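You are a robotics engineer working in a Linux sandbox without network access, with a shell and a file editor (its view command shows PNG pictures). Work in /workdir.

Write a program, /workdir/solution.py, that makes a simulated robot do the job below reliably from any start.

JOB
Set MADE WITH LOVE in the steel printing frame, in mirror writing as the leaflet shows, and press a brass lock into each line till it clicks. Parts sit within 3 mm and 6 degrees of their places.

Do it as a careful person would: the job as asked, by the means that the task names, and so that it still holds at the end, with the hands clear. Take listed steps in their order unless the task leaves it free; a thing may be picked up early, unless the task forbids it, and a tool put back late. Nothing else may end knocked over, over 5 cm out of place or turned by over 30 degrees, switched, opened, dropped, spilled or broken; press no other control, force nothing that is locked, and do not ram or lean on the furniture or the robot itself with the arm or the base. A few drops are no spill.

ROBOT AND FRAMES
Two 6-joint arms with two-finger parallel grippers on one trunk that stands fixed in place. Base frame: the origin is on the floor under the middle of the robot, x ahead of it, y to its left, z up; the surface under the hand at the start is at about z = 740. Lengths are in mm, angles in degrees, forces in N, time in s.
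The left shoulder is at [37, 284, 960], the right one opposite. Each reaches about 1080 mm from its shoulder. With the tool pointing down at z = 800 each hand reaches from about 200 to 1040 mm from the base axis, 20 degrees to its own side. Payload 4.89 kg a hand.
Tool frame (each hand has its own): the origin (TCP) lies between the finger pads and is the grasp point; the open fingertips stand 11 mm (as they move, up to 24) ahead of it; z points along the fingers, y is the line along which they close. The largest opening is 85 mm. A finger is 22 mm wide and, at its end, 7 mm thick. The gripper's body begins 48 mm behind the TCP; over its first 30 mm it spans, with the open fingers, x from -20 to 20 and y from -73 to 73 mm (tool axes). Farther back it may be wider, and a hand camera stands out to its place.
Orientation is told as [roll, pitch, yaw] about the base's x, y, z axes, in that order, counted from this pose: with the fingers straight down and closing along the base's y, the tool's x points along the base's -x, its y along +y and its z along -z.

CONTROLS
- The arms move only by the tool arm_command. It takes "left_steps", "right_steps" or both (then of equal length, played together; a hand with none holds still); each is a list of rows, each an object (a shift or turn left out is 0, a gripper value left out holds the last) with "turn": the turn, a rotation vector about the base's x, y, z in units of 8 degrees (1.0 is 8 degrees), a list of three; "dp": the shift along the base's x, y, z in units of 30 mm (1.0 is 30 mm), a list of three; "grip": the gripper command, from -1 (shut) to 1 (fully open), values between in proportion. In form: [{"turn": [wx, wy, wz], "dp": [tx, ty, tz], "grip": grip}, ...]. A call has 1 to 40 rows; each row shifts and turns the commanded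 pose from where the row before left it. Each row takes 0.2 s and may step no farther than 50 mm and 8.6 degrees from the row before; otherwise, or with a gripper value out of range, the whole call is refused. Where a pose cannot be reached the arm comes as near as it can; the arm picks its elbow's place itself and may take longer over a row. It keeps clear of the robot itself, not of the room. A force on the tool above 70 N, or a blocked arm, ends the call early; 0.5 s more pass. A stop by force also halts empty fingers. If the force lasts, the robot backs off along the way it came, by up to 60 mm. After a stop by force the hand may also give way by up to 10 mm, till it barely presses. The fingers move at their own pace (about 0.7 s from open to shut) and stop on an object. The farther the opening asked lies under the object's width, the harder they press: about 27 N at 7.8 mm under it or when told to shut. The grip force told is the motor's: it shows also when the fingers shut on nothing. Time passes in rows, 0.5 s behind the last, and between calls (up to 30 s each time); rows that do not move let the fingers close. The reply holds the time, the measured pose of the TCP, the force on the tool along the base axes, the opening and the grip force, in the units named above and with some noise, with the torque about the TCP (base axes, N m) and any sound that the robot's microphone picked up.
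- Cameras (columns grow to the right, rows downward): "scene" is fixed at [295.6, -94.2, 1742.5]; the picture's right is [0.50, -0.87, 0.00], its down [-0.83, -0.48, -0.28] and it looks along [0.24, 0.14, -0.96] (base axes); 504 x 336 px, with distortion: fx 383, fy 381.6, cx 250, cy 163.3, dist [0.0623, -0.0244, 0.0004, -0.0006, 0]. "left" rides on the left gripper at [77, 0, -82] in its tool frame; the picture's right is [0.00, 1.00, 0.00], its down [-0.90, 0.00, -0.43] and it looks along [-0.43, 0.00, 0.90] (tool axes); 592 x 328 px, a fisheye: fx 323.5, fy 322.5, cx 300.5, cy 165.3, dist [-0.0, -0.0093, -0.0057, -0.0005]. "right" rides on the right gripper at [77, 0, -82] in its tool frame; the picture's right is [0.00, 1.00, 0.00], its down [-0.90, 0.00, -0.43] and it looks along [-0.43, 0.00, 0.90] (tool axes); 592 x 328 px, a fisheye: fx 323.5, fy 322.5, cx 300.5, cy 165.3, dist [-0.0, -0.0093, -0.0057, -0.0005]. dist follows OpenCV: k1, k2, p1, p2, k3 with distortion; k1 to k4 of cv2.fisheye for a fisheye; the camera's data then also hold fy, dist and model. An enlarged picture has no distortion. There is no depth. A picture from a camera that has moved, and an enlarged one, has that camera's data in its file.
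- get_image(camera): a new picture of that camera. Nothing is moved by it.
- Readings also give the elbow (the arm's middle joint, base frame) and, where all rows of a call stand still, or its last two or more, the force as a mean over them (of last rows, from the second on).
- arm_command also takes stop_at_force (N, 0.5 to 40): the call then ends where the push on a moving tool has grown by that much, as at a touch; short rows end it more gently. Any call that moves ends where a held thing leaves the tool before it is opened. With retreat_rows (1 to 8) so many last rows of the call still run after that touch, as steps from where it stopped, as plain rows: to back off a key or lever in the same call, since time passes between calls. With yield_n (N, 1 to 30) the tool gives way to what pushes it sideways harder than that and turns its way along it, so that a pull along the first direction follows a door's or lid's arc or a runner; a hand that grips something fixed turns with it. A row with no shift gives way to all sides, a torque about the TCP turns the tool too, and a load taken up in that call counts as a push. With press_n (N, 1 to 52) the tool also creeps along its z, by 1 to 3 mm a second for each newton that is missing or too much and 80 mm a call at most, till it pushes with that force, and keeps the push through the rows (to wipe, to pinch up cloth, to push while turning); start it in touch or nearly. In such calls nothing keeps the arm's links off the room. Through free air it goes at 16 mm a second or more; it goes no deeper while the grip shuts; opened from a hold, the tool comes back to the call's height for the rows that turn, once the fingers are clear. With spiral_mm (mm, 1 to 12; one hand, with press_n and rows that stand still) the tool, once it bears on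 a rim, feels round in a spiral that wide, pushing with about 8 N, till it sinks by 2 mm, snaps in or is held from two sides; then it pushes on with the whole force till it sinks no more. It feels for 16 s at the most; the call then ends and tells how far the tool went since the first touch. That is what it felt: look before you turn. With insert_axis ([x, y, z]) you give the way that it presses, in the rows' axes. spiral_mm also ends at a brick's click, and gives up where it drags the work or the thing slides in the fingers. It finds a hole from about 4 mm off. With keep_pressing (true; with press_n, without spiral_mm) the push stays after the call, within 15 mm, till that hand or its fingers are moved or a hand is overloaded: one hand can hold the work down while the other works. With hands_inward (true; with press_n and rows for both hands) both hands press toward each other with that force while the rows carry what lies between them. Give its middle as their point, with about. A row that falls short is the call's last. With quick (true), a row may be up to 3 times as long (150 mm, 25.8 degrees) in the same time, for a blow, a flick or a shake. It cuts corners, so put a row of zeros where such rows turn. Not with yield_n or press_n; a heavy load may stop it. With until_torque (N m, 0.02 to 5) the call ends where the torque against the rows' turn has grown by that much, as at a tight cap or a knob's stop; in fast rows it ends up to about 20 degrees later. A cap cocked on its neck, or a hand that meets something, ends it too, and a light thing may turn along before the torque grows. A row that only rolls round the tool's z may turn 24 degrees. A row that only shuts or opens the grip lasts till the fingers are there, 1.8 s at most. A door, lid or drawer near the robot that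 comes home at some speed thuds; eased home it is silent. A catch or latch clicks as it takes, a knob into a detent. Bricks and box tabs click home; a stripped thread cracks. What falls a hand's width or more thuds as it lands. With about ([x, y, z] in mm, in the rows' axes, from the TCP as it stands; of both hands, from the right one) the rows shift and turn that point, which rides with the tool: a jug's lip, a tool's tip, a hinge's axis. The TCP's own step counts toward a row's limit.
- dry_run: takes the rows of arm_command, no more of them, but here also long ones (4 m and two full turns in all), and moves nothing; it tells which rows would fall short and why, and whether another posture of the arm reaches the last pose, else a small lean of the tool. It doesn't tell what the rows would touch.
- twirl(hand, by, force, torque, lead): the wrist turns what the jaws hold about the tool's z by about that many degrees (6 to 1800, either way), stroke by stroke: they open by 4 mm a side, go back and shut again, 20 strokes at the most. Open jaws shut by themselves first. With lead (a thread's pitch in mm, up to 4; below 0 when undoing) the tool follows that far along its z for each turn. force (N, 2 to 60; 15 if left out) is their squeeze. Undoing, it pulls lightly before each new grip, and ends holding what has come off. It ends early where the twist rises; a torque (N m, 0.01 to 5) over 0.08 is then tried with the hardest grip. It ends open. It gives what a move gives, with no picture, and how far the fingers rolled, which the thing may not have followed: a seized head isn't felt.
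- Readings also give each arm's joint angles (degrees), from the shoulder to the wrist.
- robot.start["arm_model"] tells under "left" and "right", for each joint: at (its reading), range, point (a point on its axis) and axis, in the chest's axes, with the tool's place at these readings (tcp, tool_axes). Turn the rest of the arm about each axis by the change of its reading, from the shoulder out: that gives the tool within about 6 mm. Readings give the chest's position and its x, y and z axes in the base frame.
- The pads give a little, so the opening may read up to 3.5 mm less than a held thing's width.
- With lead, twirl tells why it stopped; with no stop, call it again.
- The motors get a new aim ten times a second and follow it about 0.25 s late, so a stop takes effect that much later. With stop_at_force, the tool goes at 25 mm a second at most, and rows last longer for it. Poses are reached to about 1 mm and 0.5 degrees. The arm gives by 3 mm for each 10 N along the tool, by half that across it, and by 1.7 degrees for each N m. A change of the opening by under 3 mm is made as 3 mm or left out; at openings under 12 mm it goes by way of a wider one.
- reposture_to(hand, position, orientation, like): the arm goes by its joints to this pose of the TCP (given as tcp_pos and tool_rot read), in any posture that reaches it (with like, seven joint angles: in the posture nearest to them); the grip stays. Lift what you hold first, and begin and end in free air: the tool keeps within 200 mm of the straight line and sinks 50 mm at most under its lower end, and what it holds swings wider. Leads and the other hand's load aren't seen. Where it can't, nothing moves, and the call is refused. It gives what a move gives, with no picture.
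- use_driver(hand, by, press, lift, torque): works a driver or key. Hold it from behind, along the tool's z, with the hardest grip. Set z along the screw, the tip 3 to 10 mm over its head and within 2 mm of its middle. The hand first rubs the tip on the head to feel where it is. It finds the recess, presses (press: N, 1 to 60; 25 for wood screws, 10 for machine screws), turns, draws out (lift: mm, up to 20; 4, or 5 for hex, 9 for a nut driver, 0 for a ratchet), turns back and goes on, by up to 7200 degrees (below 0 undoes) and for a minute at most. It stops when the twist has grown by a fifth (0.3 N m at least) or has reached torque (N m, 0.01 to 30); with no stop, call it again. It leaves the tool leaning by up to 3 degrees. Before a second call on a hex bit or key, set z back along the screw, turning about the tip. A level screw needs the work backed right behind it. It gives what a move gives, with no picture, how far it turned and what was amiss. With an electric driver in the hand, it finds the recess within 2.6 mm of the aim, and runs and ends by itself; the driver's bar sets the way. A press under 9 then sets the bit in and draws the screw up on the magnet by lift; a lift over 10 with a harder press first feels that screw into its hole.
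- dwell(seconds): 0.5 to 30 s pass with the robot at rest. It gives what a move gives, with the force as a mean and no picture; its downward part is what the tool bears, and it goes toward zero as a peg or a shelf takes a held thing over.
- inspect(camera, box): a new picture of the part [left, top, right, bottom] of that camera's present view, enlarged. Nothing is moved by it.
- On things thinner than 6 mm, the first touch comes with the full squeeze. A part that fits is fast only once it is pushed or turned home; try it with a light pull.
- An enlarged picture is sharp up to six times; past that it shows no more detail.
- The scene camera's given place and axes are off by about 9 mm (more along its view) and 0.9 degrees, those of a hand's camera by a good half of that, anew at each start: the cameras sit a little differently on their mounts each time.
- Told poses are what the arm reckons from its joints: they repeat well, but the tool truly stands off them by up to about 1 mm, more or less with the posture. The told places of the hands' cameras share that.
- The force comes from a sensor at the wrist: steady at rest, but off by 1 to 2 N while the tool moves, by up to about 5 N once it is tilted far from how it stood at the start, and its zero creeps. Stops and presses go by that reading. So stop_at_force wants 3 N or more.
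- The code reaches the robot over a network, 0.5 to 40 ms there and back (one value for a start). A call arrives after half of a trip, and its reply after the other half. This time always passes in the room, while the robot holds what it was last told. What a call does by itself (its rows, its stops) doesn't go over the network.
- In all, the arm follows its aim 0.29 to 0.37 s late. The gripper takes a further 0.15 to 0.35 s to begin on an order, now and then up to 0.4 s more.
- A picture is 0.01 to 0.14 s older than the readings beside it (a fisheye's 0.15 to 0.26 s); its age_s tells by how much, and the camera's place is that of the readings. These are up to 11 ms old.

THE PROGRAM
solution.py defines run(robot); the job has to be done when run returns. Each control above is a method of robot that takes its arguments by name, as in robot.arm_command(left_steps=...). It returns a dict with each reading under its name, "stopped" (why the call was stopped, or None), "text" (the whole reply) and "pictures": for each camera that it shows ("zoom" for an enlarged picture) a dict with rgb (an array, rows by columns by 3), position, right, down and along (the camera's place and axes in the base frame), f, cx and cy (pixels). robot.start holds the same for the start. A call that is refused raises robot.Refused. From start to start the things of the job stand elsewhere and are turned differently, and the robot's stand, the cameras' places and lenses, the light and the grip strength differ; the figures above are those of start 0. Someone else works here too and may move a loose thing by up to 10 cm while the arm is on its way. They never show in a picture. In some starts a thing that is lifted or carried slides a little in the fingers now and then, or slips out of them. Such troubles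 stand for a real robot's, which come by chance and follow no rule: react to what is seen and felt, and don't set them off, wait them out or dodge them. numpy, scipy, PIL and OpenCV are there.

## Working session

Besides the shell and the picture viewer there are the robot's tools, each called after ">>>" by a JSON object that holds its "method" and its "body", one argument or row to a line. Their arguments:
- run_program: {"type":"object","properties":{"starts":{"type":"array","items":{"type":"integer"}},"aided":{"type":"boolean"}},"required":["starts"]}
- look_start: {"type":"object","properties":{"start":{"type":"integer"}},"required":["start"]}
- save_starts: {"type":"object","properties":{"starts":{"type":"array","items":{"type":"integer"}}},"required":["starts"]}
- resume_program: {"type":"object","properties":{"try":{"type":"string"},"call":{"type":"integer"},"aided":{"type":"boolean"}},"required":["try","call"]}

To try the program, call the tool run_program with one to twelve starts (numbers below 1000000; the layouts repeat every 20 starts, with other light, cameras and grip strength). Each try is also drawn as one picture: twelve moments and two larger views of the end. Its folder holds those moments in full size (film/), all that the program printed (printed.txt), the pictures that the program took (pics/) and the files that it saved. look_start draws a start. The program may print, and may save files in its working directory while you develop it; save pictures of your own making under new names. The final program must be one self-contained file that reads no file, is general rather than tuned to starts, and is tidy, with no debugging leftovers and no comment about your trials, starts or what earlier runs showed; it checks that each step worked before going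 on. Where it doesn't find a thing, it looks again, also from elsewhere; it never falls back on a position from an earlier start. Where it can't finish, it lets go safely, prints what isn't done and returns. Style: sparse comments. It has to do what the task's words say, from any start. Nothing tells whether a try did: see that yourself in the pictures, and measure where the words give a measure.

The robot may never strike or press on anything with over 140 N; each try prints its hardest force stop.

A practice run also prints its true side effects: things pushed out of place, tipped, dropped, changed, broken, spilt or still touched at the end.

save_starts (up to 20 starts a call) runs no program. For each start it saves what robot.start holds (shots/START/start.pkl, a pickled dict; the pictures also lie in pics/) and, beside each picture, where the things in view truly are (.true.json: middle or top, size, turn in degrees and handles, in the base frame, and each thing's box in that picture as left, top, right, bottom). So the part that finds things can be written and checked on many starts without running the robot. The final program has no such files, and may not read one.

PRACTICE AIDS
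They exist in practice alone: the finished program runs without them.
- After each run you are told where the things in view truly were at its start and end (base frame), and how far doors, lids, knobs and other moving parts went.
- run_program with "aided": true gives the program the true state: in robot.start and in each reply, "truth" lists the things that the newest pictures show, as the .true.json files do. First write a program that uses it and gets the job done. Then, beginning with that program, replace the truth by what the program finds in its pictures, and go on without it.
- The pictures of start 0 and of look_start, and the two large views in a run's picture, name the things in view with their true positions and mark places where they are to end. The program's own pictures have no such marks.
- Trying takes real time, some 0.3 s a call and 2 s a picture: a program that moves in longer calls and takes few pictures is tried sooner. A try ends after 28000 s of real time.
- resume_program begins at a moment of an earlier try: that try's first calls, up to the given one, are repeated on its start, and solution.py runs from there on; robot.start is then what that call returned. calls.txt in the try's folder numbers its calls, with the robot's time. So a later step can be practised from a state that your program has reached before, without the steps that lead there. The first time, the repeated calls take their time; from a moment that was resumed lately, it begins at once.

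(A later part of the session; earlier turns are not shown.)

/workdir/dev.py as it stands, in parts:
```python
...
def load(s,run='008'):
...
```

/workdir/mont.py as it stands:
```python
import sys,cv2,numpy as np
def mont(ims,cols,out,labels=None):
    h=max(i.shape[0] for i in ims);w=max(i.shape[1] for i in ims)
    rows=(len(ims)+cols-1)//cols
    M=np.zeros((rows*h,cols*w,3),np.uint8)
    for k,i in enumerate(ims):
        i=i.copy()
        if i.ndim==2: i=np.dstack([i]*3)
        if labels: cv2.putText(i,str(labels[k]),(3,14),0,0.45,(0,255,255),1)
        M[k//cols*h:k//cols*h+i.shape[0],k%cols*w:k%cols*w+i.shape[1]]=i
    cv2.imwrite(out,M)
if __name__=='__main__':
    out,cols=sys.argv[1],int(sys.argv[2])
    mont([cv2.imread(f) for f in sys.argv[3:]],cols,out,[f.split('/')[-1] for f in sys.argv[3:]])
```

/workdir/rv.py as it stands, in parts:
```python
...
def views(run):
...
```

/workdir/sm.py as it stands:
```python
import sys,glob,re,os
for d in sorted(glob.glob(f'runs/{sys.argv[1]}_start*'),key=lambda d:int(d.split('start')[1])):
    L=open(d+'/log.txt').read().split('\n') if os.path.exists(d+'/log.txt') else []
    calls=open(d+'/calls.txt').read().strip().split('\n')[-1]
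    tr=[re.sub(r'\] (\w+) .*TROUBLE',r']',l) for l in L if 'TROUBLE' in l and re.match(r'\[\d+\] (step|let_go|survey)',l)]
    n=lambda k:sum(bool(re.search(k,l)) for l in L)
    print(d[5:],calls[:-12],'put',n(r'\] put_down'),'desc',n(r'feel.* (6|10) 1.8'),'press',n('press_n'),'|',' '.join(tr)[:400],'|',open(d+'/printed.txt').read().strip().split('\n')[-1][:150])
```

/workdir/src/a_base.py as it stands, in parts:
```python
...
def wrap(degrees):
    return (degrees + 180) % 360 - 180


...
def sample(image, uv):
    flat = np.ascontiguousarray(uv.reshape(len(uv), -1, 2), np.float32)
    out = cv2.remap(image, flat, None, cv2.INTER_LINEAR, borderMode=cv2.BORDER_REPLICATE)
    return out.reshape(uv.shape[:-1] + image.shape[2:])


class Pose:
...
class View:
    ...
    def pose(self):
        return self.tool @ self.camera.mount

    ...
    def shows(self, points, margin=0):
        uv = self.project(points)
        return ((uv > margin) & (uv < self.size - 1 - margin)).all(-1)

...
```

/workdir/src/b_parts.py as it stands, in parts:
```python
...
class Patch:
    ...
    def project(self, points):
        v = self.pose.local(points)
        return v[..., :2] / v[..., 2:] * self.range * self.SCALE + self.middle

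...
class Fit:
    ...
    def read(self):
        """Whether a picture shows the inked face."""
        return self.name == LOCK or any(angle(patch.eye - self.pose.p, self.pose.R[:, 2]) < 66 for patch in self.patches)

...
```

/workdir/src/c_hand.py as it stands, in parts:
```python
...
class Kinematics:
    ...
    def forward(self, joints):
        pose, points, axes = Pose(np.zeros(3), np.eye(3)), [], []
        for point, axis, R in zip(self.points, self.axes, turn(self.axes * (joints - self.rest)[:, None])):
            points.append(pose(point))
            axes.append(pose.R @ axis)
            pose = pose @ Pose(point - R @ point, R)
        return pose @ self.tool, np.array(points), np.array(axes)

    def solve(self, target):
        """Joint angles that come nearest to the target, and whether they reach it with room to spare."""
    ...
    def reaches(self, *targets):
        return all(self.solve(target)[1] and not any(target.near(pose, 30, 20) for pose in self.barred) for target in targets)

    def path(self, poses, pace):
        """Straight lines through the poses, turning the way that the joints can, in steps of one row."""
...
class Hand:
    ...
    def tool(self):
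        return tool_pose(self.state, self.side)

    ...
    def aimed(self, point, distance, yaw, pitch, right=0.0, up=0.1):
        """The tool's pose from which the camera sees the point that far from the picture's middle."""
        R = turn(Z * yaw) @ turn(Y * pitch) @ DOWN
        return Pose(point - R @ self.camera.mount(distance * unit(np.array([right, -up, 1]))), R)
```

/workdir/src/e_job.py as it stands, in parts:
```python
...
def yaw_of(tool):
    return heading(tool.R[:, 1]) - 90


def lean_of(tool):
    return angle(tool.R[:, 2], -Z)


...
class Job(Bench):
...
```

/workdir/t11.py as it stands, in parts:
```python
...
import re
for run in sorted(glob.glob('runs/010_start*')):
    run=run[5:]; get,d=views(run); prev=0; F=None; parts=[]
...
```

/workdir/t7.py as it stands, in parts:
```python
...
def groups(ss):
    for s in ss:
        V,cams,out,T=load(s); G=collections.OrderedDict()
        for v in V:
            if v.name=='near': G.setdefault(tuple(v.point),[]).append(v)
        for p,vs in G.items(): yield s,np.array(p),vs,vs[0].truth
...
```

>>> {"method": "run_program", "body": {
  "starts": [87,91,92,93,94,95,96,97,98,99]
}}

```text
start 87: the program ran to its end; ended at 761 s after 488 calls; force stops 0; side effects: none; picture: runs/013_start87/film.png
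truly, at the start (base frame, mm): steel printing frame middle [510.0, 65.0, 747.0], turned -18.0 degrees; letter m block middle [690.0, -84.0, 760.0], turned -8.0 degrees; letter a block middle [546.0, 265.0, 760.0], turned -79.0 degrees; letter d block middle [590.0, 299.0, 760.0], turned -110.0 degrees; letter e block middle [648.0, 325.0, 760.0], turned 119.0 degrees; letter w block middle [722.0, 347.0, 760.0], turned -140.0 degrees; letter i block middle [458.0, -63.0, 760.0], turned -89.0 degrees; letter t block middle [556.0, 203.0, 760.0], turned 148.0 degrees; letter h block middle [751.0, 264.0, 755.0], turned 179.0 degrees; letter l block middle [688.0, -164.0, 760.0], turned 147.0 degrees; letter o block middle [719.0, 173.0, 755.0], turned 32.0 degrees; letter v block middle [471.0, -164.0, 760.0], turned 141.0 degrees; letter e block middle [625.0, -257.0, 760.0], turned 123.0 degrees; brass lock middle [698.0, 285.0, 757.0], turned 161.0 degrees; brass lock middle [608.0, -147.0, 757.0], turned 111.0 degrees; brass lock middle [452.0, -271.0, 757.0], turned 18.0 degrees
truly, at the end (base frame, mm): steel printing frame middle [511.0, 65.0, 747.0], turned -18.0 degrees; letter m block middle [561.0, 94.0, 758.0], turned -18.0 degrees; letter a block middle [537.0, 101.0, 758.0], turned -18.0 degrees; letter d block middle [517.0, 107.0, 758.0], turned -18.0 degrees; letter e block middle [474.0, 33.0, 758.0], turned -18.0 degrees; letter w block middle [546.0, 54.0, 758.0], turned -18.0 degrees; letter i block middle [526.0, 61.0, 758.0], turned -18.0 degrees; letter t block middle [510.0, 65.0, 758.0], turned -18.0 degrees; letter h block middle [489.0, 72.0, 758.0], turned 162.0 degrees; letter l block middle [539.0, 12.0, 758.0], turned -18.0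 degrees; letter o block middle [519.0, 19.0, 758.0], turned 162.0 degrees; letter v block middle [494.0, 26.0, 758.0], turned -18.0 degrees; letter e block middle [500.0, 113.0, 758.0], turned -18.0 degrees; brass lock middle [482.0, 119.0, 756.0], turned 162.0 degrees; brass lock middle [456.0, 39.0, 756.0], turned 162.0 degrees; brass lock middle [469.0, 79.0, 756.0], turned -19.0 degrees
MADE WITH LOVE is set and locked.

start 91: the program ran to its end; ended at 744 s after 490 calls; force stops 0; side effects: none; picture: runs/013_start91/film.png
truly, at the start (base frame, mm): steel printing frame middle [532.0, 124.0, 747.0], turned -59.0 degrees; letter m block middle [474.0, -152.0, 760.0], turned 178.0 degrees; letter a block middle [653.0, 311.0, 760.0], turned -42.0 degrees; letter d block middle [684.0, 489.0, 760.0], turned 59.0 degrees; letter e block middle [703.0, 352.0, 760.0], turned 124.0 degrees; letter w block middle [463.0, 315.0, 760.0], turned 99.0 degrees; letter i block middle [428.0, -56.0, 752.0], turned -92.0 degrees; letter t block middle [485.0, 476.0, 760.0], turned 103.0 degrees; letter h block middle [640.0, 470.0, 760.0], turned 27.0 degrees; letter l block middle [670.0, -149.0, 760.0], turned 118.0 degrees; letter o block middle [515.0, 319.0, 760.0], turned 95.0 degrees; letter v block middle [483.0, -232.0, 760.0], turned 67.0 degrees; letter e block middle [684.0, -190.0, 760.0], turned -15.0 degrees; brass lock middle [687.0, 266.0, 757.0], turned 119.0 degrees; brass lock middle [511.0, -39.0, 757.0], turned -157.0 degrees; brass lock middle [721.0, -178.0, 757.0], turned -25.0 degrees
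truly, at the end (base frame, mm): steel printing frame middle [533.0, 123.0, 747.0], turned -59.0 degrees; letter m block middle [589.0, 112.0, 758.0], turned -59.0 degrees; letter a block middle [576.0, 133.0, 758.0], turned -59.0 degrees; letter d block middle [565.0, 150.0, 758.0], turned -59.0 degrees; letter e block middle [556.0, 167.0, 758.0], turned -58.0 degrees; letter w block middle [552.0, 92.0, 758.0], turned -59.0 degrees; letter i block middle [541.0, 110.0, 758.0], turned -59.0 degrees; letter t block middle [532.0, 123.0, 758.0], turned -59.0 degrees; letter h block middle [521.0, 142.0, 758.0], turned -59.0 degrees; letter l block middle [519.0, 64.0, 758.0], turned -59.0 degrees; letter o block middle [508.0, 83.0, 758.0], turned 121.0 degrees; letter v block middle [495.0, 105.0, 758.0], turned -59.0 degrees; letter e block middle [484.0, 123.0, 758.0], turned -59.0 degrees; brass lock middle [546.0, 182.0, 756.0], turned 122.0 degrees; brass lock middle [510.0, 160.0, 756.0], turned 121.0 degrees; brass lock middle [474.0, 139.0, 756.0], turned -59.0 degrees
Looking again: the V has slipped out of the fingers.
MADE WITH LOVE is set and locked.

start 92: the program ran to its end; ended at 786 s after 542 calls; force stops 0; side effects: none; picture: runs/013_start92/film.png
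truly, at the start (base frame, mm): steel printing frame middle [652.0, 106.0, 747.0], turned -88.0 degrees; letter m block middle [754.0, -64.0, 760.0], turned 85.0 degrees; letter a block middle [569.0, 306.0, 760.0], turned -115.0 degrees; letter d block middle [721.0, 440.0, 760.0], turned 108.0 degrees; letter e block middle [722.0, 267.0, 760.0], turned 179.0 degrees; letter w block middle [514.0, 281.0, 760.0], turned 60.0 degrees; letter i block middle [581.0, -153.0, 760.0], turned -134.0 degrees; letter t block middle [706.0, 486.0, 760.0], turned 106.0 degrees; letter h block middle [705.0, 310.0, 760.0], turned -6.0 degrees; letter l block middle [473.0, -88.0, 748.0], turned -165.0 degrees; letter o block middle [620.0, 402.0, 760.0], turned -99.0 degrees; letter v block middle [591.0, 1.0, 760.0], turned 81.0 degrees; letter e block middle [619.0, -102.0, 760.0], turned -157.0 degrees; brass lock middle [578.0, 248.0, 757.0], turned 7.0 degrees; brass lock middle [541.0, -220.0, 757.0], turned 55.0 degrees; brass lock middle [509.0, -156.0, 757.0], turned 130.0 degrees
truly, at the end (base frame, mm): steel printing frame middle [652.0, 105.0, 747.0], turned -88.0 degrees; letter m block middle [695.0, 68.0, 758.0], turned -88.0 degrees; letter a block middle [694.0, 92.0, 758.0], turned -88.0 degrees; letter d block middle [694.0, 114.0, 758.0], turned -88.0 degrees; letter e block middle [609.0, 129.0, 758.0], turned -88.0 degrees; letter w block middle [653.0, 69.0, 758.0], turned -88.0 degrees; letter i block middle [653.0, 90.0, 758.0], turned 92.0 degrees; letter t block middle [652.0, 106.0, 758.0], turned -88.0 degrees; letter h block middle [651.0, 128.0, 758.0], turned -88.0 degrees; letter l block middle [611.0, 61.0, 758.0], turned -88.0 degrees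; letter o block middle [611.0, 82.0, 758.0], turned 92.0 degrees; letter v block middle [610.0, 108.0, 758.0], turned -88.0 degrees; letter e block middle [693.0, 132.0, 758.0], turned -88.0 degrees; brass lock middle [650.0, 149.0, 756.0], turned -88.0 degrees; brass lock middle [608.0, 147.0, 756.0], turned -88.0 degrees; brass lock middle [692.0, 151.0, 756.0], turned 92.0 degrees
Looking again: the lock has slipped out of the fingers.
Looking again: the right arm did not arrive (stopped in row 6 (right hand): the arm was blocked; the commanded pose is now the measured one).
MADE WITH LOVE is set and locked.

start 93: the program ran to its end; ended at 978 s after 650 calls; force stops 0; side effects: none; picture: runs/013_start93/film.png
truly, at the start (base frame, mm): steel printing frame middle [672.0, 127.0, 747.0], turned -147.0 degrees; letter m block middle [636.0, -233.0, 760.0], turned -79.0 degrees; letter a block middle [660.0, 340.0, 760.0], turned -77.0 degrees; letter d block middle [794.0, 481.0, 755.0], turned -88.0 degrees; letter e block middle [547.0, 334.0, 760.0], turned -79.0 degrees; letter w block middle [606.0, 324.0, 760.0], turned 33.0 degrees; letter i block middle [788.0, -153.0, 760.0], turned -159.0 degrees; letter t block middle [513.0, 372.0, 760.0], turned 9.0 degrees; letter h block middle [724.0, 391.0, 760.0], turned -75.0 degrees; letter l block middle [523.0, -146.0, 760.0], turned -96.0 degrees; letter o block middle [662.0, 487.0, 760.0], turned -33.0 degrees; letter v block middle [524.0, -193.0, 760.0], turned -174.0 degrees; letter e block middle [707.0, -88.0, 760.0], turned 103.0 degrees; brass lock middle [749.0, 319.0, 757.0], turned -14.0 degrees; brass lock middle [568.0, -83.0, 757.0], turned -105.0 degrees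; brass lock middle [613.0, -30.0, 757.0], turned -53.0 degrees
truly, at the end (base frame, mm): steel printing frame middle [671.0, 126.0, 747.0], turned -147.0 degrees; letter m block middle [661.0, 69.0, 758.0], turned -147.0 degrees; letter a block middle [681.0, 83.0, 758.0], turned -147.0 degrees; letter d block middle [699.0, 94.0, 758.0], turned -147.0 degrees; letter e block middle [715.0, 105.0, 758.0], turned -147.0 degrees; letter w block middle [640.0, 106.0, 758.0], turned -147.0 degrees; letter i block middle [658.0, 117.0, 758.0], turned -147.0 degrees; letter t block middle [671.0, 126.0, 758.0], turned -147.0 degrees; letter h block middle [690.0, 138.0, 758.0], turned -147.0 degrees; letter l block middle [612.0, 137.0, 758.0], turned -147.0 degrees; letter o block middle [630.0, 149.0, 758.0], turned 33.0 degrees; letter v block middle [651.0, 163.0, 758.0], turned -147.0 degrees; letter e block middle [669.0, 175.0, 758.0], turned -147.0 degrees; brass lock middle [685.0, 185.0, 756.0], turned 33.0 degrees; brass lock middle [730.0, 114.0, 756.0], turned -147.0 degrees; brass lock middle [707.0, 150.0, 756.0], turned 33.0 degrees
Looking again: the A has slipped out of the fingers.
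Looking again: the H has slipped out of the fingers.
Looking again: the H has slipped out of the fingers.
Looking again: the H has slipped out of the fingers.
MADE WITH LOVE is set and locked.

start 94: the program ran to its end; ended at 1130 s after 696 calls; force stops 0; side effects: none; picture: runs/013_start94/film.png
truly, at the start (base frame, mm): steel printing frame middle [637.0, 79.0, 747.0], turned 90.0 degrees; letter m block middle [563.0, -15.0, 752.0], turned 163.0 degrees; letter a block middle [437.0, 279.0, 755.0], turned 170.0 degrees; letter d block middle [515.0, 191.0, 760.0], turned 35.0 degrees; letter e block middle [569.0, 339.0, 760.0], turned -21.0 degrees; letter w block middle [626.0, 197.0, 760.0], turned 180.0 degrees; letter i block middle [484.0, -127.0, 760.0], turned 107.0 degrees; letter t block middle [643.0, 364.0, 760.0], turned 150.0 degrees; letter h block middle [743.0, 401.0, 756.0], turned -153.0 degrees; letter l block middle [469.0, -195.0, 760.0], turned 71.0 degrees; letter o block middle [610.0, 249.0, 760.0], turned -4.0 degrees; letter v block middle [702.0, -230.0, 760.0], turned 159.0 degrees; letter e block middle [694.0, -182.0, 760.0], turned -136.0 degrees; brass lock middle [720.0, 239.0, 757.0], turned 153.0 degrees; brass lock middle [583.0, -194.0, 757.0], turned -95.0 degrees; brass lock middle [607.0, -102.0, 757.0], turned -173.0 degrees
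truly, at the end (base frame, mm): steel printing frame middle [637.0, 79.0, 747.0], turned 90.0 degrees; letter m block middle [595.0, 118.0, 758.0], turned 90.0 degrees; letter a block middle [595.0, 94.0, 758.0], turned 90.0 degrees; letter d block middle [595.0, 73.0, 758.0], turned 90.0 degrees; letter e block middle [595.0, 54.0, 758.0], turned 89.0 degrees; letter w block middle [637.0, 116.0, 758.0], turned 90.0 degrees; letter i block middle [637.0, 95.0, 758.0], turned -90.0 degrees; letter t block middle [637.0, 79.0, 758.0], turned 90.0 degrees; letter h block middle [637.0, 57.0, 758.0], turned -90.0 degrees; letter l block middle [679.0, 123.0, 758.0], turned 90.0 degrees; letter o block middle [679.0, 101.0, 758.0], turned 90.0 degrees; letter v block middle [679.0, 75.0, 758.0], turned 90.0 degrees; letter e block middle [679.0, 54.0, 758.0], turned 90.0 degrees; brass lock middle [595.0, 36.0, 756.0], turned -91.0 degrees; brass lock middle [637.0, 36.0, 756.0], turned -90.0 degrees; brass lock middle [679.0, 36.0, 756.0], turned 89.0 degrees
Looking again: the E has slipped out of the fingers.
Looking again: the W has slipped out of the fingers.
Looking again: the lock has slipped out of the fingers.
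MADE WITH LOVE is set and locked.

start 95: the program ran to its end; ended at 830 s after 523 calls; force stops 0; side effects: none; picture: runs/013_start95/film.png
truly, at the start (base frame, mm): steel printing frame middle [574.0, 31.0, 747.0], turned -13.0 degrees; letter m block middle [556.0, -338.0, 760.0], turned -129.0 degrees; letter a block middle [736.0, 210.0, 757.0], turned -131.0 degrees; letter d block middle [751.0, 315.0, 750.0], turned 170.0 degrees; letter e block middle [522.0, 319.0, 760.0], turned -176.0 degrees; letter w block middle [706.0, 138.0, 756.0], turned 115.0 degrees; letter i block middle [677.0, -181.0, 760.0], turned -10.0 degrees; letter t block middle [559.0, 253.0, 760.0], turned 169.0 degrees; letter h block middle [601.0, 268.0, 760.0], turned -117.0 degrees; letter l block middle [454.0, -225.0, 760.0], turned 59.0 degrees; letter o block middle [424.0, 244.0, 753.0], turned 168.0 degrees; letter v block middle [541.0, -107.0, 760.0], turned 9.0 degrees; letter e block middle [501.0, -322.0, 760.0], turned 151.0 degrees; brass lock middle [664.0, 380.0, 757.0], turned 154.0 degrees; brass lock middle [720.0, -101.0, 757.0], turned -34.0 degrees; brass lock middle [713.0, -273.0, 757.0], turned 39.0 degrees
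truly, at the end (base frame, mm): steel printing frame middle [575.0, 31.0, 747.0], turned -13.0 degrees; letter m block middle [623.0, 63.0, 758.0], turned -13.0 degrees; letter a block middle [599.0, 69.0, 758.0], turned -13.0 degrees; letter d block middle [579.0, 73.0, 758.0], turned -13.0 degrees; letter e block middle [541.0, -4.0, 758.0], turned -14.0 degrees; letter w block middle [611.0, 22.0, 758.0], turned -13.0 degrees; letter i block middle [591.0, 27.0, 758.0], turned -13.0 degrees; letter t block middle [575.0, 31.0, 758.0], turned -14.0 degrees; letter h block middle [553.0, 36.0, 758.0], turned 166.0 degrees; letter l block middle [608.0, -20.0, 758.0], turned -13.0 degrees; letter o block middle [586.0, -15.0, 758.0], turned 166.0 degrees; letter v block middle [562.0, -9.0, 758.0], turned -14.0 degrees; letter e block middle [561.0, 78.0, 758.0], turned -13.0 degrees; brass lock middle [543.0, 82.0, 756.0], turned 167.0 degrees; brass lock middle [533.0, 41.0, 756.0], turned -14.0 degrees; brass lock middle [523.0, 0.0, 756.0], turned -13.0 degrees
MADE WITH LOVE is set and locked.

start 96: the program ran to its end; ended at 742 s after 511 calls; force stops 0; side effects: none; picture: runs/013_start96/film.png
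truly, at the start (base frame, mm): steel printing frame middle [643.0, 111.0, 747.0], turned -90.0 degrees; letter m block middle [674.0, -119.0, 760.0], turned -15.0 degrees; letter a block middle [750.0, 314.0, 760.0], turned -40.0 degrees; letter d block middle [766.0, 228.0, 760.0], turned 175.0 degrees; letter e block middle [751.0, 394.0, 760.0], turned -88.0 degrees; letter w block middle [545.0, 302.0, 760.0], turned -28.0 degrees; letter i block middle [507.0, -152.0, 760.0], turned -93.0 degrees; letter t block middle [533.0, 243.0, 760.0], turned -47.0 degrees; letter h block middle [686.0, 471.0, 760.0], turned -11.0 degrees; letter l block middle [519.0, -38.0, 760.0], turned 53.0 degrees; letter o block middle [623.0, 304.0, 760.0], turned 34.0 degrees; letter v block middle [752.0, -108.0, 760.0], turned -164.0 degrees; letter e block middle [695.0, -216.0, 760.0], turned -52.0 degrees; brass lock middle [484.0, 382.0, 752.0], turned -103.0 degrees; brass lock middle [562.0, -56.0, 757.0], turned -164.0 degrees; brass lock middle [623.0, 7.0, 757.0], turned 1.0 degrees
truly, at the end (base frame, mm): steel printing frame middle [643.0, 111.0, 747.0], turned -90.0 degrees; letter m block middle [686.0, 72.0, 758.0], turned -90.0 degrees; letter a block middle [685.0, 96.0, 758.0], turned -90.0 degrees; letter d block middle [685.0, 117.0, 758.0], turned -90.0 degrees; letter e block middle [685.0, 136.0, 758.0], turned -90.0 degrees; letter w block middle [643.0, 74.0, 758.0], turned -90.0 degrees; letter i block middle [643.0, 95.0, 758.0], turned 90.0 degrees; letter t block middle [643.0, 111.0, 758.0], turned -90.0 degrees; letter h block middle [643.0, 133.0, 758.0], turned -90.0 degrees; letter l block middle [602.0, 67.0, 758.0], turned -90.0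 degrees; letter o block middle [601.0, 89.0, 758.0], turned -90.0 degrees; letter v block middle [601.0, 114.0, 758.0], turned -90.0 degrees; letter e block middle [601.0, 135.0, 758.0], turned -90.0 degrees; brass lock middle [601.0, 154.0, 756.0], turned 90.0 degrees; brass lock middle [643.0, 154.0, 756.0], turned 90.0 degrees; brass lock middle [685.0, 154.0, 756.0], turned -90.0 degrees
Looking again: the O is not where it was seen.
MADE WITH LOVE is set and locked.

start 97: the program ran to its end; ended at 701 s after 465 calls; force stops 0; side effects: none; picture: runs/013_start97/film.png
truly, at the start (base frame, mm): steel printing frame middle [511.0, 60.0, 747.0], turned -2.0 degrees; letter m block middle [503.0, -276.0, 760.0], turned 21.0 degrees; letter a block middle [647.0, 177.0, 756.0], turned 154.0 degrees; letter d block middle [610.0, 260.0, 760.0], turned -63.0 degrees; letter e block middle [680.0, 245.0, 760.0], turned 103.0 degrees; letter w block middle [724.0, 270.0, 760.0], turned 121.0 degrees; letter i block middle [453.0, -240.0, 760.0], turned -116.0 degrees; letter t block middle [598.0, 437.0, 760.0], turned 40.0 degrees; letter h block middle [602.0, 320.0, 760.0], turned 30.0 degrees; letter l block middle [712.0, -61.0, 760.0], turned -124.0 degrees; letter o block middle [489.0, 179.0, 757.0], turned 58.0 degrees; letter v block middle [628.0, -29.0, 756.0], turned 88.0 degrees; letter e block middle [482.0, -202.0, 760.0], turned 66.0 degrees; brass lock middle [555.0, 228.0, 757.0], turned 2.0 degrees; brass lock middle [713.0, -131.0, 757.0], turned 44.0 degrees; brass lock middle [727.0, -185.0, 757.0], turned -52.0 degrees
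truly, at the end (base frame, mm): steel printing frame middle [512.0, 60.0, 747.0], turned -2.0 degrees; letter m block middle [553.0, 101.0, 758.0], turned -2.0 degrees; letter a block middle [529.0, 102.0, 758.0], turned -2.0 degrees; letter d block middle [508.0, 103.0, 758.0], turned -3.0 degrees; letter e block middle [489.0, 104.0, 758.0], turned -3.0 degrees; letter w block middle [549.0, 59.0, 758.0], turned -3.0 degrees; letter i block middle [528.0, 60.0, 758.0], turned 177.0 degrees; letter t block middle [512.0, 61.0, 758.0], turned -3.0 degrees; letter h block middle [490.0, 62.0, 758.0], turned -3.0 degrees; letter l block middle [554.0, 17.0, 758.0], turned -2.0 degrees; letter o block middle [532.0, 17.0, 758.0], turned -2.0 degrees; letter v block middle [507.0, 19.0, 758.0], turned -2.0 degrees; letter e block middle [485.0, 19.0, 758.0], turned -2.0 degrees; brass lock middle [467.0, 20.0, 756.0], turned -2.0 degrees; brass lock middle [469.0, 62.0, 756.0], turned -3.0 degrees; brass lock middle [471.0, 104.0, 756.0], turned -2.0 degrees
Looking again: the M is not where it was seen.
MADE WITH LOVE is set and locked.

start 98: the program ran to its end; ended at 666 s after 447 calls; force stops 0; side effects: none; picture: runs/013_start98/film.png
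truly, at the start (base frame, mm): steel printing frame middle [640.0, 99.0, 747.0], turned -88.0 degrees; letter m block middle [693.0, -43.0, 760.0], turned 111.0 degrees; letter a block middle [653.0, 465.0, 760.0], turned -79.0 degrees; letter d block middle [743.0, 280.0, 760.0], turned 149.0 degrees; letter e block middle [508.0, 320.0, 760.0], turned -87.0 degrees; letter w block middle [540.0, 373.0, 760.0], turned -167.0 degrees; letter i block middle [618.0, -87.0, 760.0], turned 46.0 degrees; letter t block middle [762.0, 359.0, 760.0], turned -83.0 degrees; letter h block middle [747.0, 467.0, 760.0], turned 40.0 degrees; letter l block middle [520.0, 3.0, 760.0], turned 149.0 degrees; letter o block middle [634.0, 228.0, 757.0], turned -45.0 degrees; letter v block middle [762.0, -162.0, 760.0], turned -169.0 degrees; letter e block middle [739.0, -2.0, 760.0], turned -21.0 degrees; brass lock middle [578.0, 309.0, 757.0], turned -10.0 degrees; brass lock middle [558.0, -107.0, 757.0], turned -63.0 degrees; brass lock middle [711.0, -185.0, 757.0], turned 159.0 degrees
truly, at the end (base frame, mm): steel printing frame middle [640.0, 98.0, 747.0], turned -88.0 degrees; letter m block middle [684.0, 61.0, 758.0], turned -88.0 degrees; letter a block middle [683.0, 85.0, 758.0], turned -88.0 degrees; letter d block middle [682.0, 106.0, 758.0], turned -88.0 degrees; letter e block middle [681.0, 125.0, 758.0], turned -88.0 degrees; letter w block middle [642.0, 61.0, 758.0], turned -88.0 degrees; letter i block middle [641.0, 82.0, 758.0], turned -88.0 degrees; letter t block middle [640.0, 98.0, 758.0], turned -88.0 degrees; letter h block middle [639.0, 120.0, 758.0], turned -88.0 degrees; letter l block middle [600.0, 53.0, 758.0], turned -88.0 degrees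; letter o block middle [599.0, 75.0, 758.0], turned -88.0 degrees; letter v block middle [598.0, 100.0, 758.0], turned -88.0 degrees; letter e block middle [597.0, 122.0, 758.0], turned -88.0 degrees; brass lock middle [680.0, 143.0, 756.0], turned -88.0 degrees; brass lock middle [638.0, 142.0, 756.0], turned -88.0 degrees; brass lock middle [596.0, 140.0, 756.0], turned 92.0 degrees
MADE WITH LOVE is set and locked.

start 99: the program ran to its end; ended at 740 s after 488 calls; force stops 0; side effects: none; picture: runs/013_start99/film.png
truly, at the start (base frame, mm): steel printing frame middle [616.0, -21.0, 747.0], turned -42.0 degrees; letter m block middle [494.0, -129.0, 756.0], turned -95.0 degrees; letter a block middle [706.0, 299.0, 760.0], turned 152.0 degrees; letter d block middle [741.0, 241.0, 756.0], turned -136.0 degrees; letter e block middle [457.0, 136.0, 760.0], turned 51.0 degrees; letter w block middle [526.0, 331.0, 760.0], turned -10.0 degrees; letter i block middle [614.0, -228.0, 760.0], turned 130.0 degrees; letter t block middle [712.0, 171.0, 760.0], turned -136.0 degrees; letter h block middle [623.0, 283.0, 760.0], turned -132.0 degrees; letter l block middle [564.0, -237.0, 760.0], turned 118.0 degrees; letter o block middle [639.0, 152.0, 760.0], turned 108.0 degrees; letter v block middle [454.0, -214.0, 760.0], turned 54.0 degrees; letter e block middle [667.0, -166.0, 760.0], turned 77.0 degrees; brass lock middle [497.0, 105.0, 757.0], turned -101.0 degrees; brass lock middle [530.0, -282.0, 757.0], turned -69.0 degrees; brass lock middle [625.0, -154.0, 757.0], turned -108.0 degrees
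truly, at the end (base frame, mm): steel printing frame middle [617.0, -21.0, 747.0], turned -41.0 degrees; letter m block middle [673.0, -16.0, 758.0], turned -42.0 degrees; letter a block middle [655.0, 1.0, 758.0], turned -42.0 degrees; letter d block middle [639.0, 14.0, 758.0], turned -42.0 degrees; letter e block middle [626.0, 27.0, 758.0], turned -42.0 degrees; letter w block middle [644.0, -45.0, 758.0], turned -41.0 degrees; letter i block middle [629.0, -32.0, 758.0], turned -42.0 degrees; letter t block middle [616.0, -21.0, 758.0], turned -42.0 degrees; letter h block middle [600.0, -6.0, 758.0], turned 138.0 degrees; letter l block middle [621.0, -81.0, 758.0], turned -42.0 degrees; letter o block middle [605.0, -67.0, 758.0], turned 138.0 degrees; letter v block middle [586.0, -50.0, 758.0], turned -42.0 degrees; letter e block middle [570.0, -36.0, 758.0], turned -42.0 degrees; brass lock middle [584.0, 8.0, 756.0], turned 138.0 degrees; brass lock middle [612.0, 39.0, 756.0], turned -42.0 degrees; brass lock middle [556.0, -24.0, 756.0], turned 138.0 degrees
Looking again: the T is not where it was seen.
MADE WITH LOVE is set and locked.
```

```bash
cd /workdir; python sm.py 013 | cut -c1-110; n=$(grep -n "blocked" runs/013_start92/log.txt | head -1 | cut -d: -f1); sed -n "$((n-8)),$((n+12))p" runs/013_start92/log.txt | cut -c1-330; grep -E "slipped|pick .*<H" runs/013_start93/log.txt | grep -v "\] step" | cut -c1-200
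```

```text
013_start87 488 761.2 s put 3 desc 16 press 3 |  | MADE WITH LOVE is set and locked.
013_start91 490 743.5 s put 1 desc 15 press 3 | [314] the V has slipped out of the fingers | MADE WITH LOVE is
013_start92 542 786.4 s put 1 desc 15 press 3 | [368] the lock has slipped out of the fingers [405] the right 
013_start93 650 978.3 s put 4 desc 16 press 3 | [120] the A has slipped out of the fingers [279] the H has sli
013_start94 696 1130.5 s put 6 desc 21 press 3 | [195] the E has slipped out of the fingers [264] the W has sl
013_start95 523 830.3 s put 5 desc 15 press 4 |  | MADE WITH LOVE is set and locked.
013_start96 511 742.4 s put 2 desc 16 press 3 | [278] the O is not where it was seen | MADE WITH LOVE is set a
013_start97 465 700.6 s put 0 desc 15 press 3 | [98] the M is not where it was seen | MADE WITH LOVE is set an
013_start98 447 665.8 s put 0 desc 18 press 3 |  | MADE WITH LOVE is set and locked.
013_start99 488 739.5 s put 1 desc 15 press 4 | [229] the T is not where it was seen | MADE WITH LOVE is set a
[380] grip right 85 -> None | [ 349.6 -299.3 1059.6] F[0.1, 0.0, -0.5] w84.8 g0.1   
[391] sight  right [654.7  44.2 755.7] -> 3 ([653.2  51.4 754. ] y-87.8 L0.0) 
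[392]    fit lock [-1.2  1.2  0. ] [ 0.   0.  -2.4] s0.35 c758
[394]    fit lock [-0.2 -1.  -0. ] [0.  0.  7.7] s0.25 c574
[396]    fit lock [ 0.9  0.7 -0. ] [ 0.  -0.   0.3] s0.40 c646
[398]    fit lock [-0.1  0.7 -0. ] [-0.  -0.   0.1] s0.47 c517
[398] inspect_slot  right <lock [-97.   41.8   0.5] y0.0 T0 cinf s0.00 n0> -> False  
[404] examine  [ 542. -220.  758.] -> <lock [ 540.6 -220.   757.3] y-122.5 T0 c47 s0.83 n2>  
[405] play {} | [ 437.5 -392.5  873.5] F[-0.2, 0.0, 0.4] w85.2 g0.0  stopped in row 6 (right hand): the arm was blocked; the commanded pose clock: 613.9
[405] examine  [ 280. -572.  758.] TROUBLE the right arm did not arrive (stopped in row 6 (right hand): the arm was blocked; the commanded pose is now the measured one)
[405] survey  TROUBLE the right arm did not arrive (stopped in row 6 (right hand): the arm was blocked; the commanded pose is now the measured one)
[405] let_go  -> None  
[406] grip left 85 -> None | [ 349.8  351.9 1059.6] F[-1.4, 0.2, -0.2] w85.2 g0.0   
[416] grip right 85 -> None | [ 350.5 -301.  1059.4] F[0.0, -0.2, -0.5] w85.2 g0.0   
[427] sight  right [653.5  44.  754.3] -> 3 ([653.   51.8 754. ] y-87.8 L0.0) 
[428]    fit lock [-1.   1.1  0. ] [ 0.   0.  -2.4] s0.35 c764
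[430]    fit lock [-0.3 -1.6  0. ] [0. 0. 1.] s0.25 c577
[432]    fit lock [ 1.   0.8 -0. ] [ 0.  -0.   0.1] s0.41 c647
[434]    fit lock [ 0.4  0.6 -0. ] [-0.  -0.  -0.2] s0.46 c520
[434] inspect_slot  right <lock [-97.   41.8   0.5] y0.0 T0 cinf s0.00 n0> -> False  
[436] survey  -> None NlFll (array([901.9,  41.3, 832.8]), array([237.6, 158.4,  30. ])) 2.2s
[120] sight  left TROUBLE the A has slipped out of the fingers
[120] set_in  left <A [-40.   41.8   1. ] y0.0 T0 cinf s0.00 n0> TROUBLE the A has slipped out of the fingers
[278] pick  left <H [723.8 391.5 759.1] y105.4 T0 c122 s0.88 n2> G([-1.   0.  25.3] z[ 0.  0. -1.] w24 o39 c20) -> None  
[279] sight  left TROUBLE the H has slipped out of the fingers
[279] set_in  left <H [-77.   0.   1.] y0.0 T0 cinf s0.00 n0> TROUBLE the H has slipped out of the fingers
[329] pick  left <H [665.9 238.3 756.3] y-9.6 T126 c94 s0.79 n6> G([ 0.  20.5 -7.5] z[ 0.  -0.9  0.3] w24.0 o39.0 c45) -> None  
[347] pick  left <H [654.3 287.3 759.9] y-49.7 T90 c124 s0.81 n3> G([  0.  -19.   15.9] z[ 0.   0.8 -0.6] w24.0 o39.0 c44) -> None  
[348] put_down  left ([666.2 273.4 765.9] y130.0 L50.0) TROUBLE the H has slipped out of the fingers
[392] pick  left <H [665.1 261.3 759.8] y-107.7 T90 c115 s0.75 n3> G([  0.  -21.8   0. ] z[ 0.  1. -0.] w24.0 o39.0 c37) -> None  
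[394] feel left ([644.  308.  791.8] y-160.0 L0.0) 5 10 TROUBLE the H has slipped out of the fingers
[394] put_down  left ([644.  308.  773.8] y-160.0 L0.0) TROUBLE the H has slipped out of the fingers
[439] pick  left <H [644.8 307.9 759.8] y109.7 T90 c131 s0.83 n3> G([  0.  -19.   15.9] z[ 0.   0.8 -0.6] w24.0 o39.0 c44) -> None  
[455] pick  left <H [691.9 331.1 759.2] y179.5 T0 c132 s0.90 n2> G([-1.   0.  25.3] z[ 0.  0. -1.] w24 o39 c20) -> None  
```

```bash
cd /workdir && cat rv.py pk.py; sed -n 380,406p runs/013_start92/calls.txt | cut -c1-100 | head -12; python pk.py 013_start92 view/w92.png 2 382 384 406 2>&1 | tail -2
```

```text
from dev import *
from pk import files
def views(run):
    d=pickle.load(open(f'runs/{run}/log.pkl','rb')); F=files(run); cams={}
    for h,c in d['cams'].items():
        k=Camera.__new__(Camera); k.lens=c['lens']; k.told=Pose(*c['told']); k.mount=Pose(*c['mount']); k.cast=c['cast']; cams[h]=k
    def get(call):
        s=next(s for s in d['shots'] if s['call']==call); s=dict(s,rgb=cv2.imread(F[call])[...,::-1].copy())
        v=View(s,cams[s['hand']],Pose(s['tcp'],s['Rt']),s['width']); v.point=s['point']; return v
    return get,d
# pk.py run out cols call... : montage of the pictures taken at these calls
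import sys,pickle,glob,cv2
from mont import mont
def files(run):
    d=pickle.load(open(f'runs/{run}/log.pkl','rb'))
    f=sorted(x for x in glob.glob(f'runs/{run}/pics/*.png') if '/000_' not in x)
    f.sort(key=lambda x:int(x.split('/')[-1].split('_')[0]))
    return {s['call']:p for s,p in zip(d['shots'],f)}
if __name__=='__main__':
    F=files(sys.argv[1]); calls=[int(c) for c in sys.argv[4:]]
    ims=[cv2.imread(F[c]) for c in calls]
    ims=[cv2.resize(i,None,fx=330/i.shape[0],fy=330/i.shape[0],interpolation=cv2.INTER_AREA) for i in ims]
    mont(ims,int(sys.argv[3]),sys.argv[2],calls)
380 579.8 s arm_command
381 582.6 s arm_command
382 584.2 s arm_command
383 584.2 s get_image
384 586.1 s arm_command
385 586.1 s get_image
386 587.9 s arm_command
387 587.9 s get_image
388 590.0 s arm_command
389 590.0 s get_image
390 592.3 s arm_command
391 592.3 s inspect
                    ~^^^
KeyError: 382
```

```bash
cd /workdir && python pk.py 013_start92 view/w92.png 2 383 385 387 389 2>&1 | tail -2
```

```text
(no output)
```

View /workdir/view/w92.png

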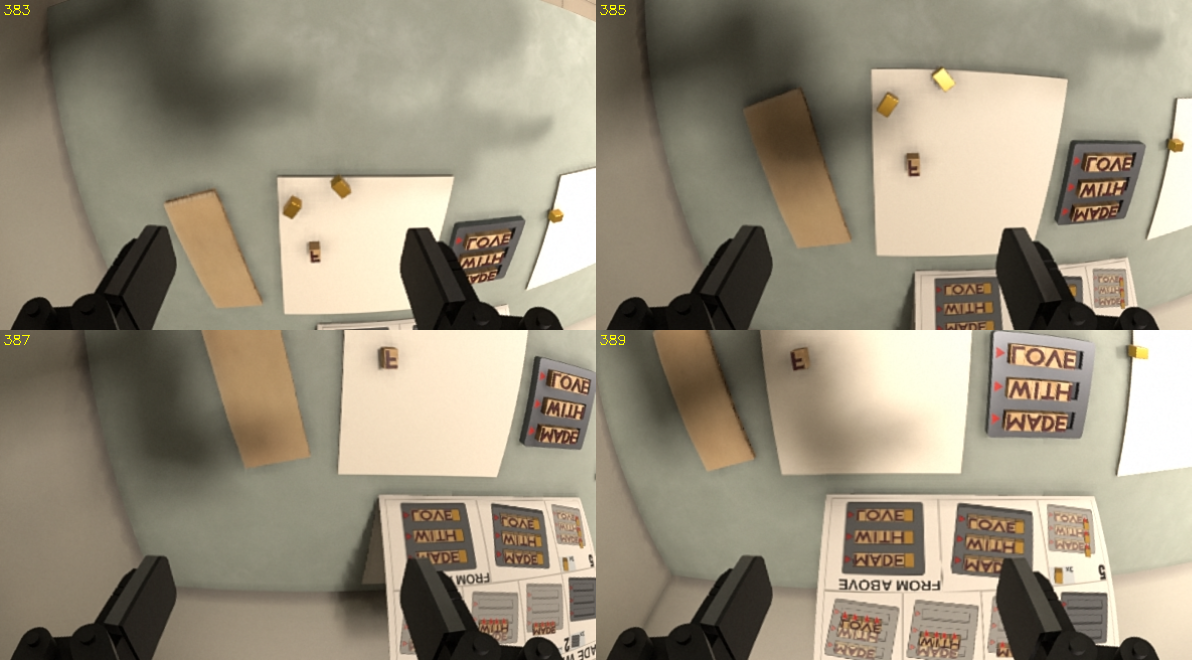

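```bash
cd /workdir && cat > t14.py <<'E'
from rv import *
class R: Refused=KeyError
r=R(); r.start=pickle.load(open('shots/12/start.pkl','rb')); j=Job(r); hand=j.hands[1]
get,d=views('013_start92'); s=[s for s in d['shots'] if s['call']<=404][-1]; tool=Pose(s['tcp'],s['Rt']); point=np.array([280,-572,758.])
poses=[hand.aimed(point,215,yaw,pitch) for yaw in range(-160,161,20) for pitch in (0,-14,-28)]
poses.sort(key=lambda p:0.1*(abs(wrap(yaw_of(p)-yaw_of(tool)))+abs(wrap(yaw_of(p))))+0.3*lean_of(p))
p=next(p for p in poses if hand.arm.reaches(p)); print('from',tool.p,yaw_of(tool),'to',p.p,yaw_of(p),lean_of(p))
for q in hand.arm.path([tool,p],45)[3:]:
    J=hand.arm.solve(q)[0]; P=hand.arm.forward(J)[1]; print(q.p.round(),'joint y',P[:,1].round(),'x',P[:,0].round(),'z',P[:,2].round())
E
python t14.py
```

```text
from [ 535.5 -277.4  870. ] 79.75962005375033 to [ 268.18 -594.08  876.02] 59.99999999999997 14.0
[ 455. -372.  872.] joint y [-420. -298. -398. -524. -411. -423.] x [ 60. 124.  33. 271. 331. 434.] z [ 960.  960. 1384. 1099. 1099. 1003.]
[ 429. -404.  872.] joint y [-420. -306. -375. -531. -426. -450.] x [ 60. 137.   5. 236. 308. 406.] z [ 960.  960. 1379. 1104. 1104. 1005.]
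[ 402. -436.  873.] joint y [-420. -316. -346. -536. -441. -477.] x [ 60. 150. -15. 204. 288. 379.] z [ 960.  960. 1372. 1109. 1109. 1007.]
[ 375. -467.  874.] joint y [-420. -329. -314. -541. -457. -505.] x [ 60. 163. -24. 176. 271. 353.] z [ 960.  960. 1363. 1114. 1114. 1009.]
[ 348. -499.  874.] joint y [-420. -344. -284. -545. -475. -534.] x [ 60. 175. -22. 151. 257. 327.] z [ 960.  960. 1355. 1119. 1119. 1010.]
[ 322. -531.  875.] joint y [-420. -361. -262. -551. -496. -563.] x [ 60. 184.  -8. 130. 245. 301.] z [ 960.  960. 1349. 1123. 1123. 1012.]
[ 295. -562.  875.] joint y [-420. -378. -251. -559. -521. -593.] x [ 60. 191.  13. 112. 233. 276.] z [ 960.  960. 1347. 1126. 1126. 1013.]
[ 268. -594.  876.] joint y [-420. -394. -254. -572. -548. -624.] x [ 60. 195.  35.  96. 221. 251.] z [ 960.  960. 1351. 1129. 1129. 1014.]
```

```bash
cd /workdir && cat > t15.py <<'E'
from rv import *
import re,os
rows=[]
for run in sorted(glob.glob('runs/010_start*')+glob.glob('runs/013_start*')+['runs/011_start82'],key=lambda r:int(r.split('start')[1])%20):
    get,d=views(run[5:]); m=re.search(r'calibrate .*?\(\[\s*(\S+)\s+(\S+)\s+\S+\s*\] y(\S+)',open(run+'/log.txt').read())
    fx,fy,a=map(float,m.groups()); c=np.array([fx,fy])-55*np.array([np.cos(np.radians(a)),np.sin(np.radians(a))])
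    strips=[]
    for h,k,sg in (('right',2,-1),('left',2,1)):
        s=[s for s in d['shots'] if s.get('hand')==h and s['point'] is None][k]; v=get(s['call'])
        ys=c[1]+sg*np.arange(450,950,1.0); P=np.stack(np.broadcast_arrays(np.arange(380,620,8.)[:,None],ys[None],740.),-1)
        strips.append(sample(v.rgb,v.project(P))[...,::-1])
    im=np.hstack([strips[0][:,::-1],np.zeros((30,10,3),np.uint8),strips[1]]).copy()
    for u in (950-740,950-700,950-600): im[:4,u]=(0,0,255)
    cv2.putText(im,f'{run[14:]} y{c[1]:.0f}',(400,22),0,.5,(255,0,0),1); rows+=[im,np.zeros((2,1010,3),np.uint8)]
cv2.imwrite('view/walls.png',np.vstack(rows))
E
python t15.py
```

```text
Traceback (most recent call last):
  File "/workdir/t15.py", line 6, in <module>
    fx,fy,a=map(float,m.groups()); c=np.array([fx,fy])-55*np.array([np.cos(np.radians(a)),np.sin(np.radians(a))])
                      ^^^^^^^^
AttributeError: 'NoneType' object has no attribute 'groups'
```

View /workdir/view/walls.png

```text
The path /workdir/view/walls.png does not exist. Please provide a valid path.
```

```bash
cd /workdir && sed -i "s/re.search(r'calibrate \.\*/re.search(r'(?:calibrate|sight) .*/" t15.py && sed -i 's/^    fx,fy,a=/    if not m: continue\n    fx,fy,a=/' t15.py && python t15.py
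```

```text
(no output)
```

View /workdir/view/walls.png

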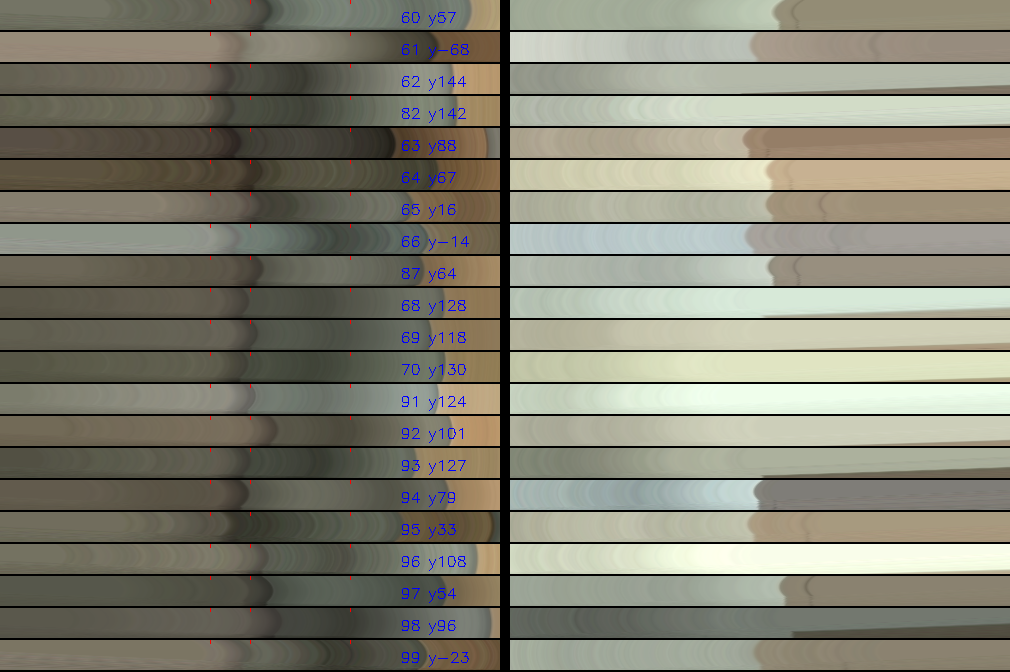

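```bash
cd /workdir && cat > t16.py <<'E'
from rv import *
ims=[]
for run in ('013_start92','013_start97','013_start98'):
    get,d=views(run); S=[s for s in d['shots'] if s.get('hand')=='right' and s['point'] is None]
    v=get(S[2]['call']); print(v.lens.get('model'),v.pose.p,S[2]['call'])
    P=np.stack(np.broadcast_arrays(np.arange(1150,250,-2.)[:,None],np.arange(100,-800,-2.)[None],740.),-1)
    im=(sample(v.rgb,v.project(P))*v.shows(P)[...,None]).astype(np.uint8)[...,::-1].copy(); im=cv2.convertScaleAbs(im,alpha=1.3)
    for y in (-500,-600,-700): im[::6,int((100-y)/2)]=(0,0,255)
    for x in (900,1000): im[int((1150-x)/2),::6]=(0,0,255)
    ims.append(im)
cv2.imwrite('view/walls.png',np.hstack(ims))
E
python t16.py
```

```text
fisheye [ 593.93 -303.74 1126.29] 19
fisheye [ 600.09 -305.77 1122.53] 19
fisheye [ 588.03 -306.75 1123.83] 19
```

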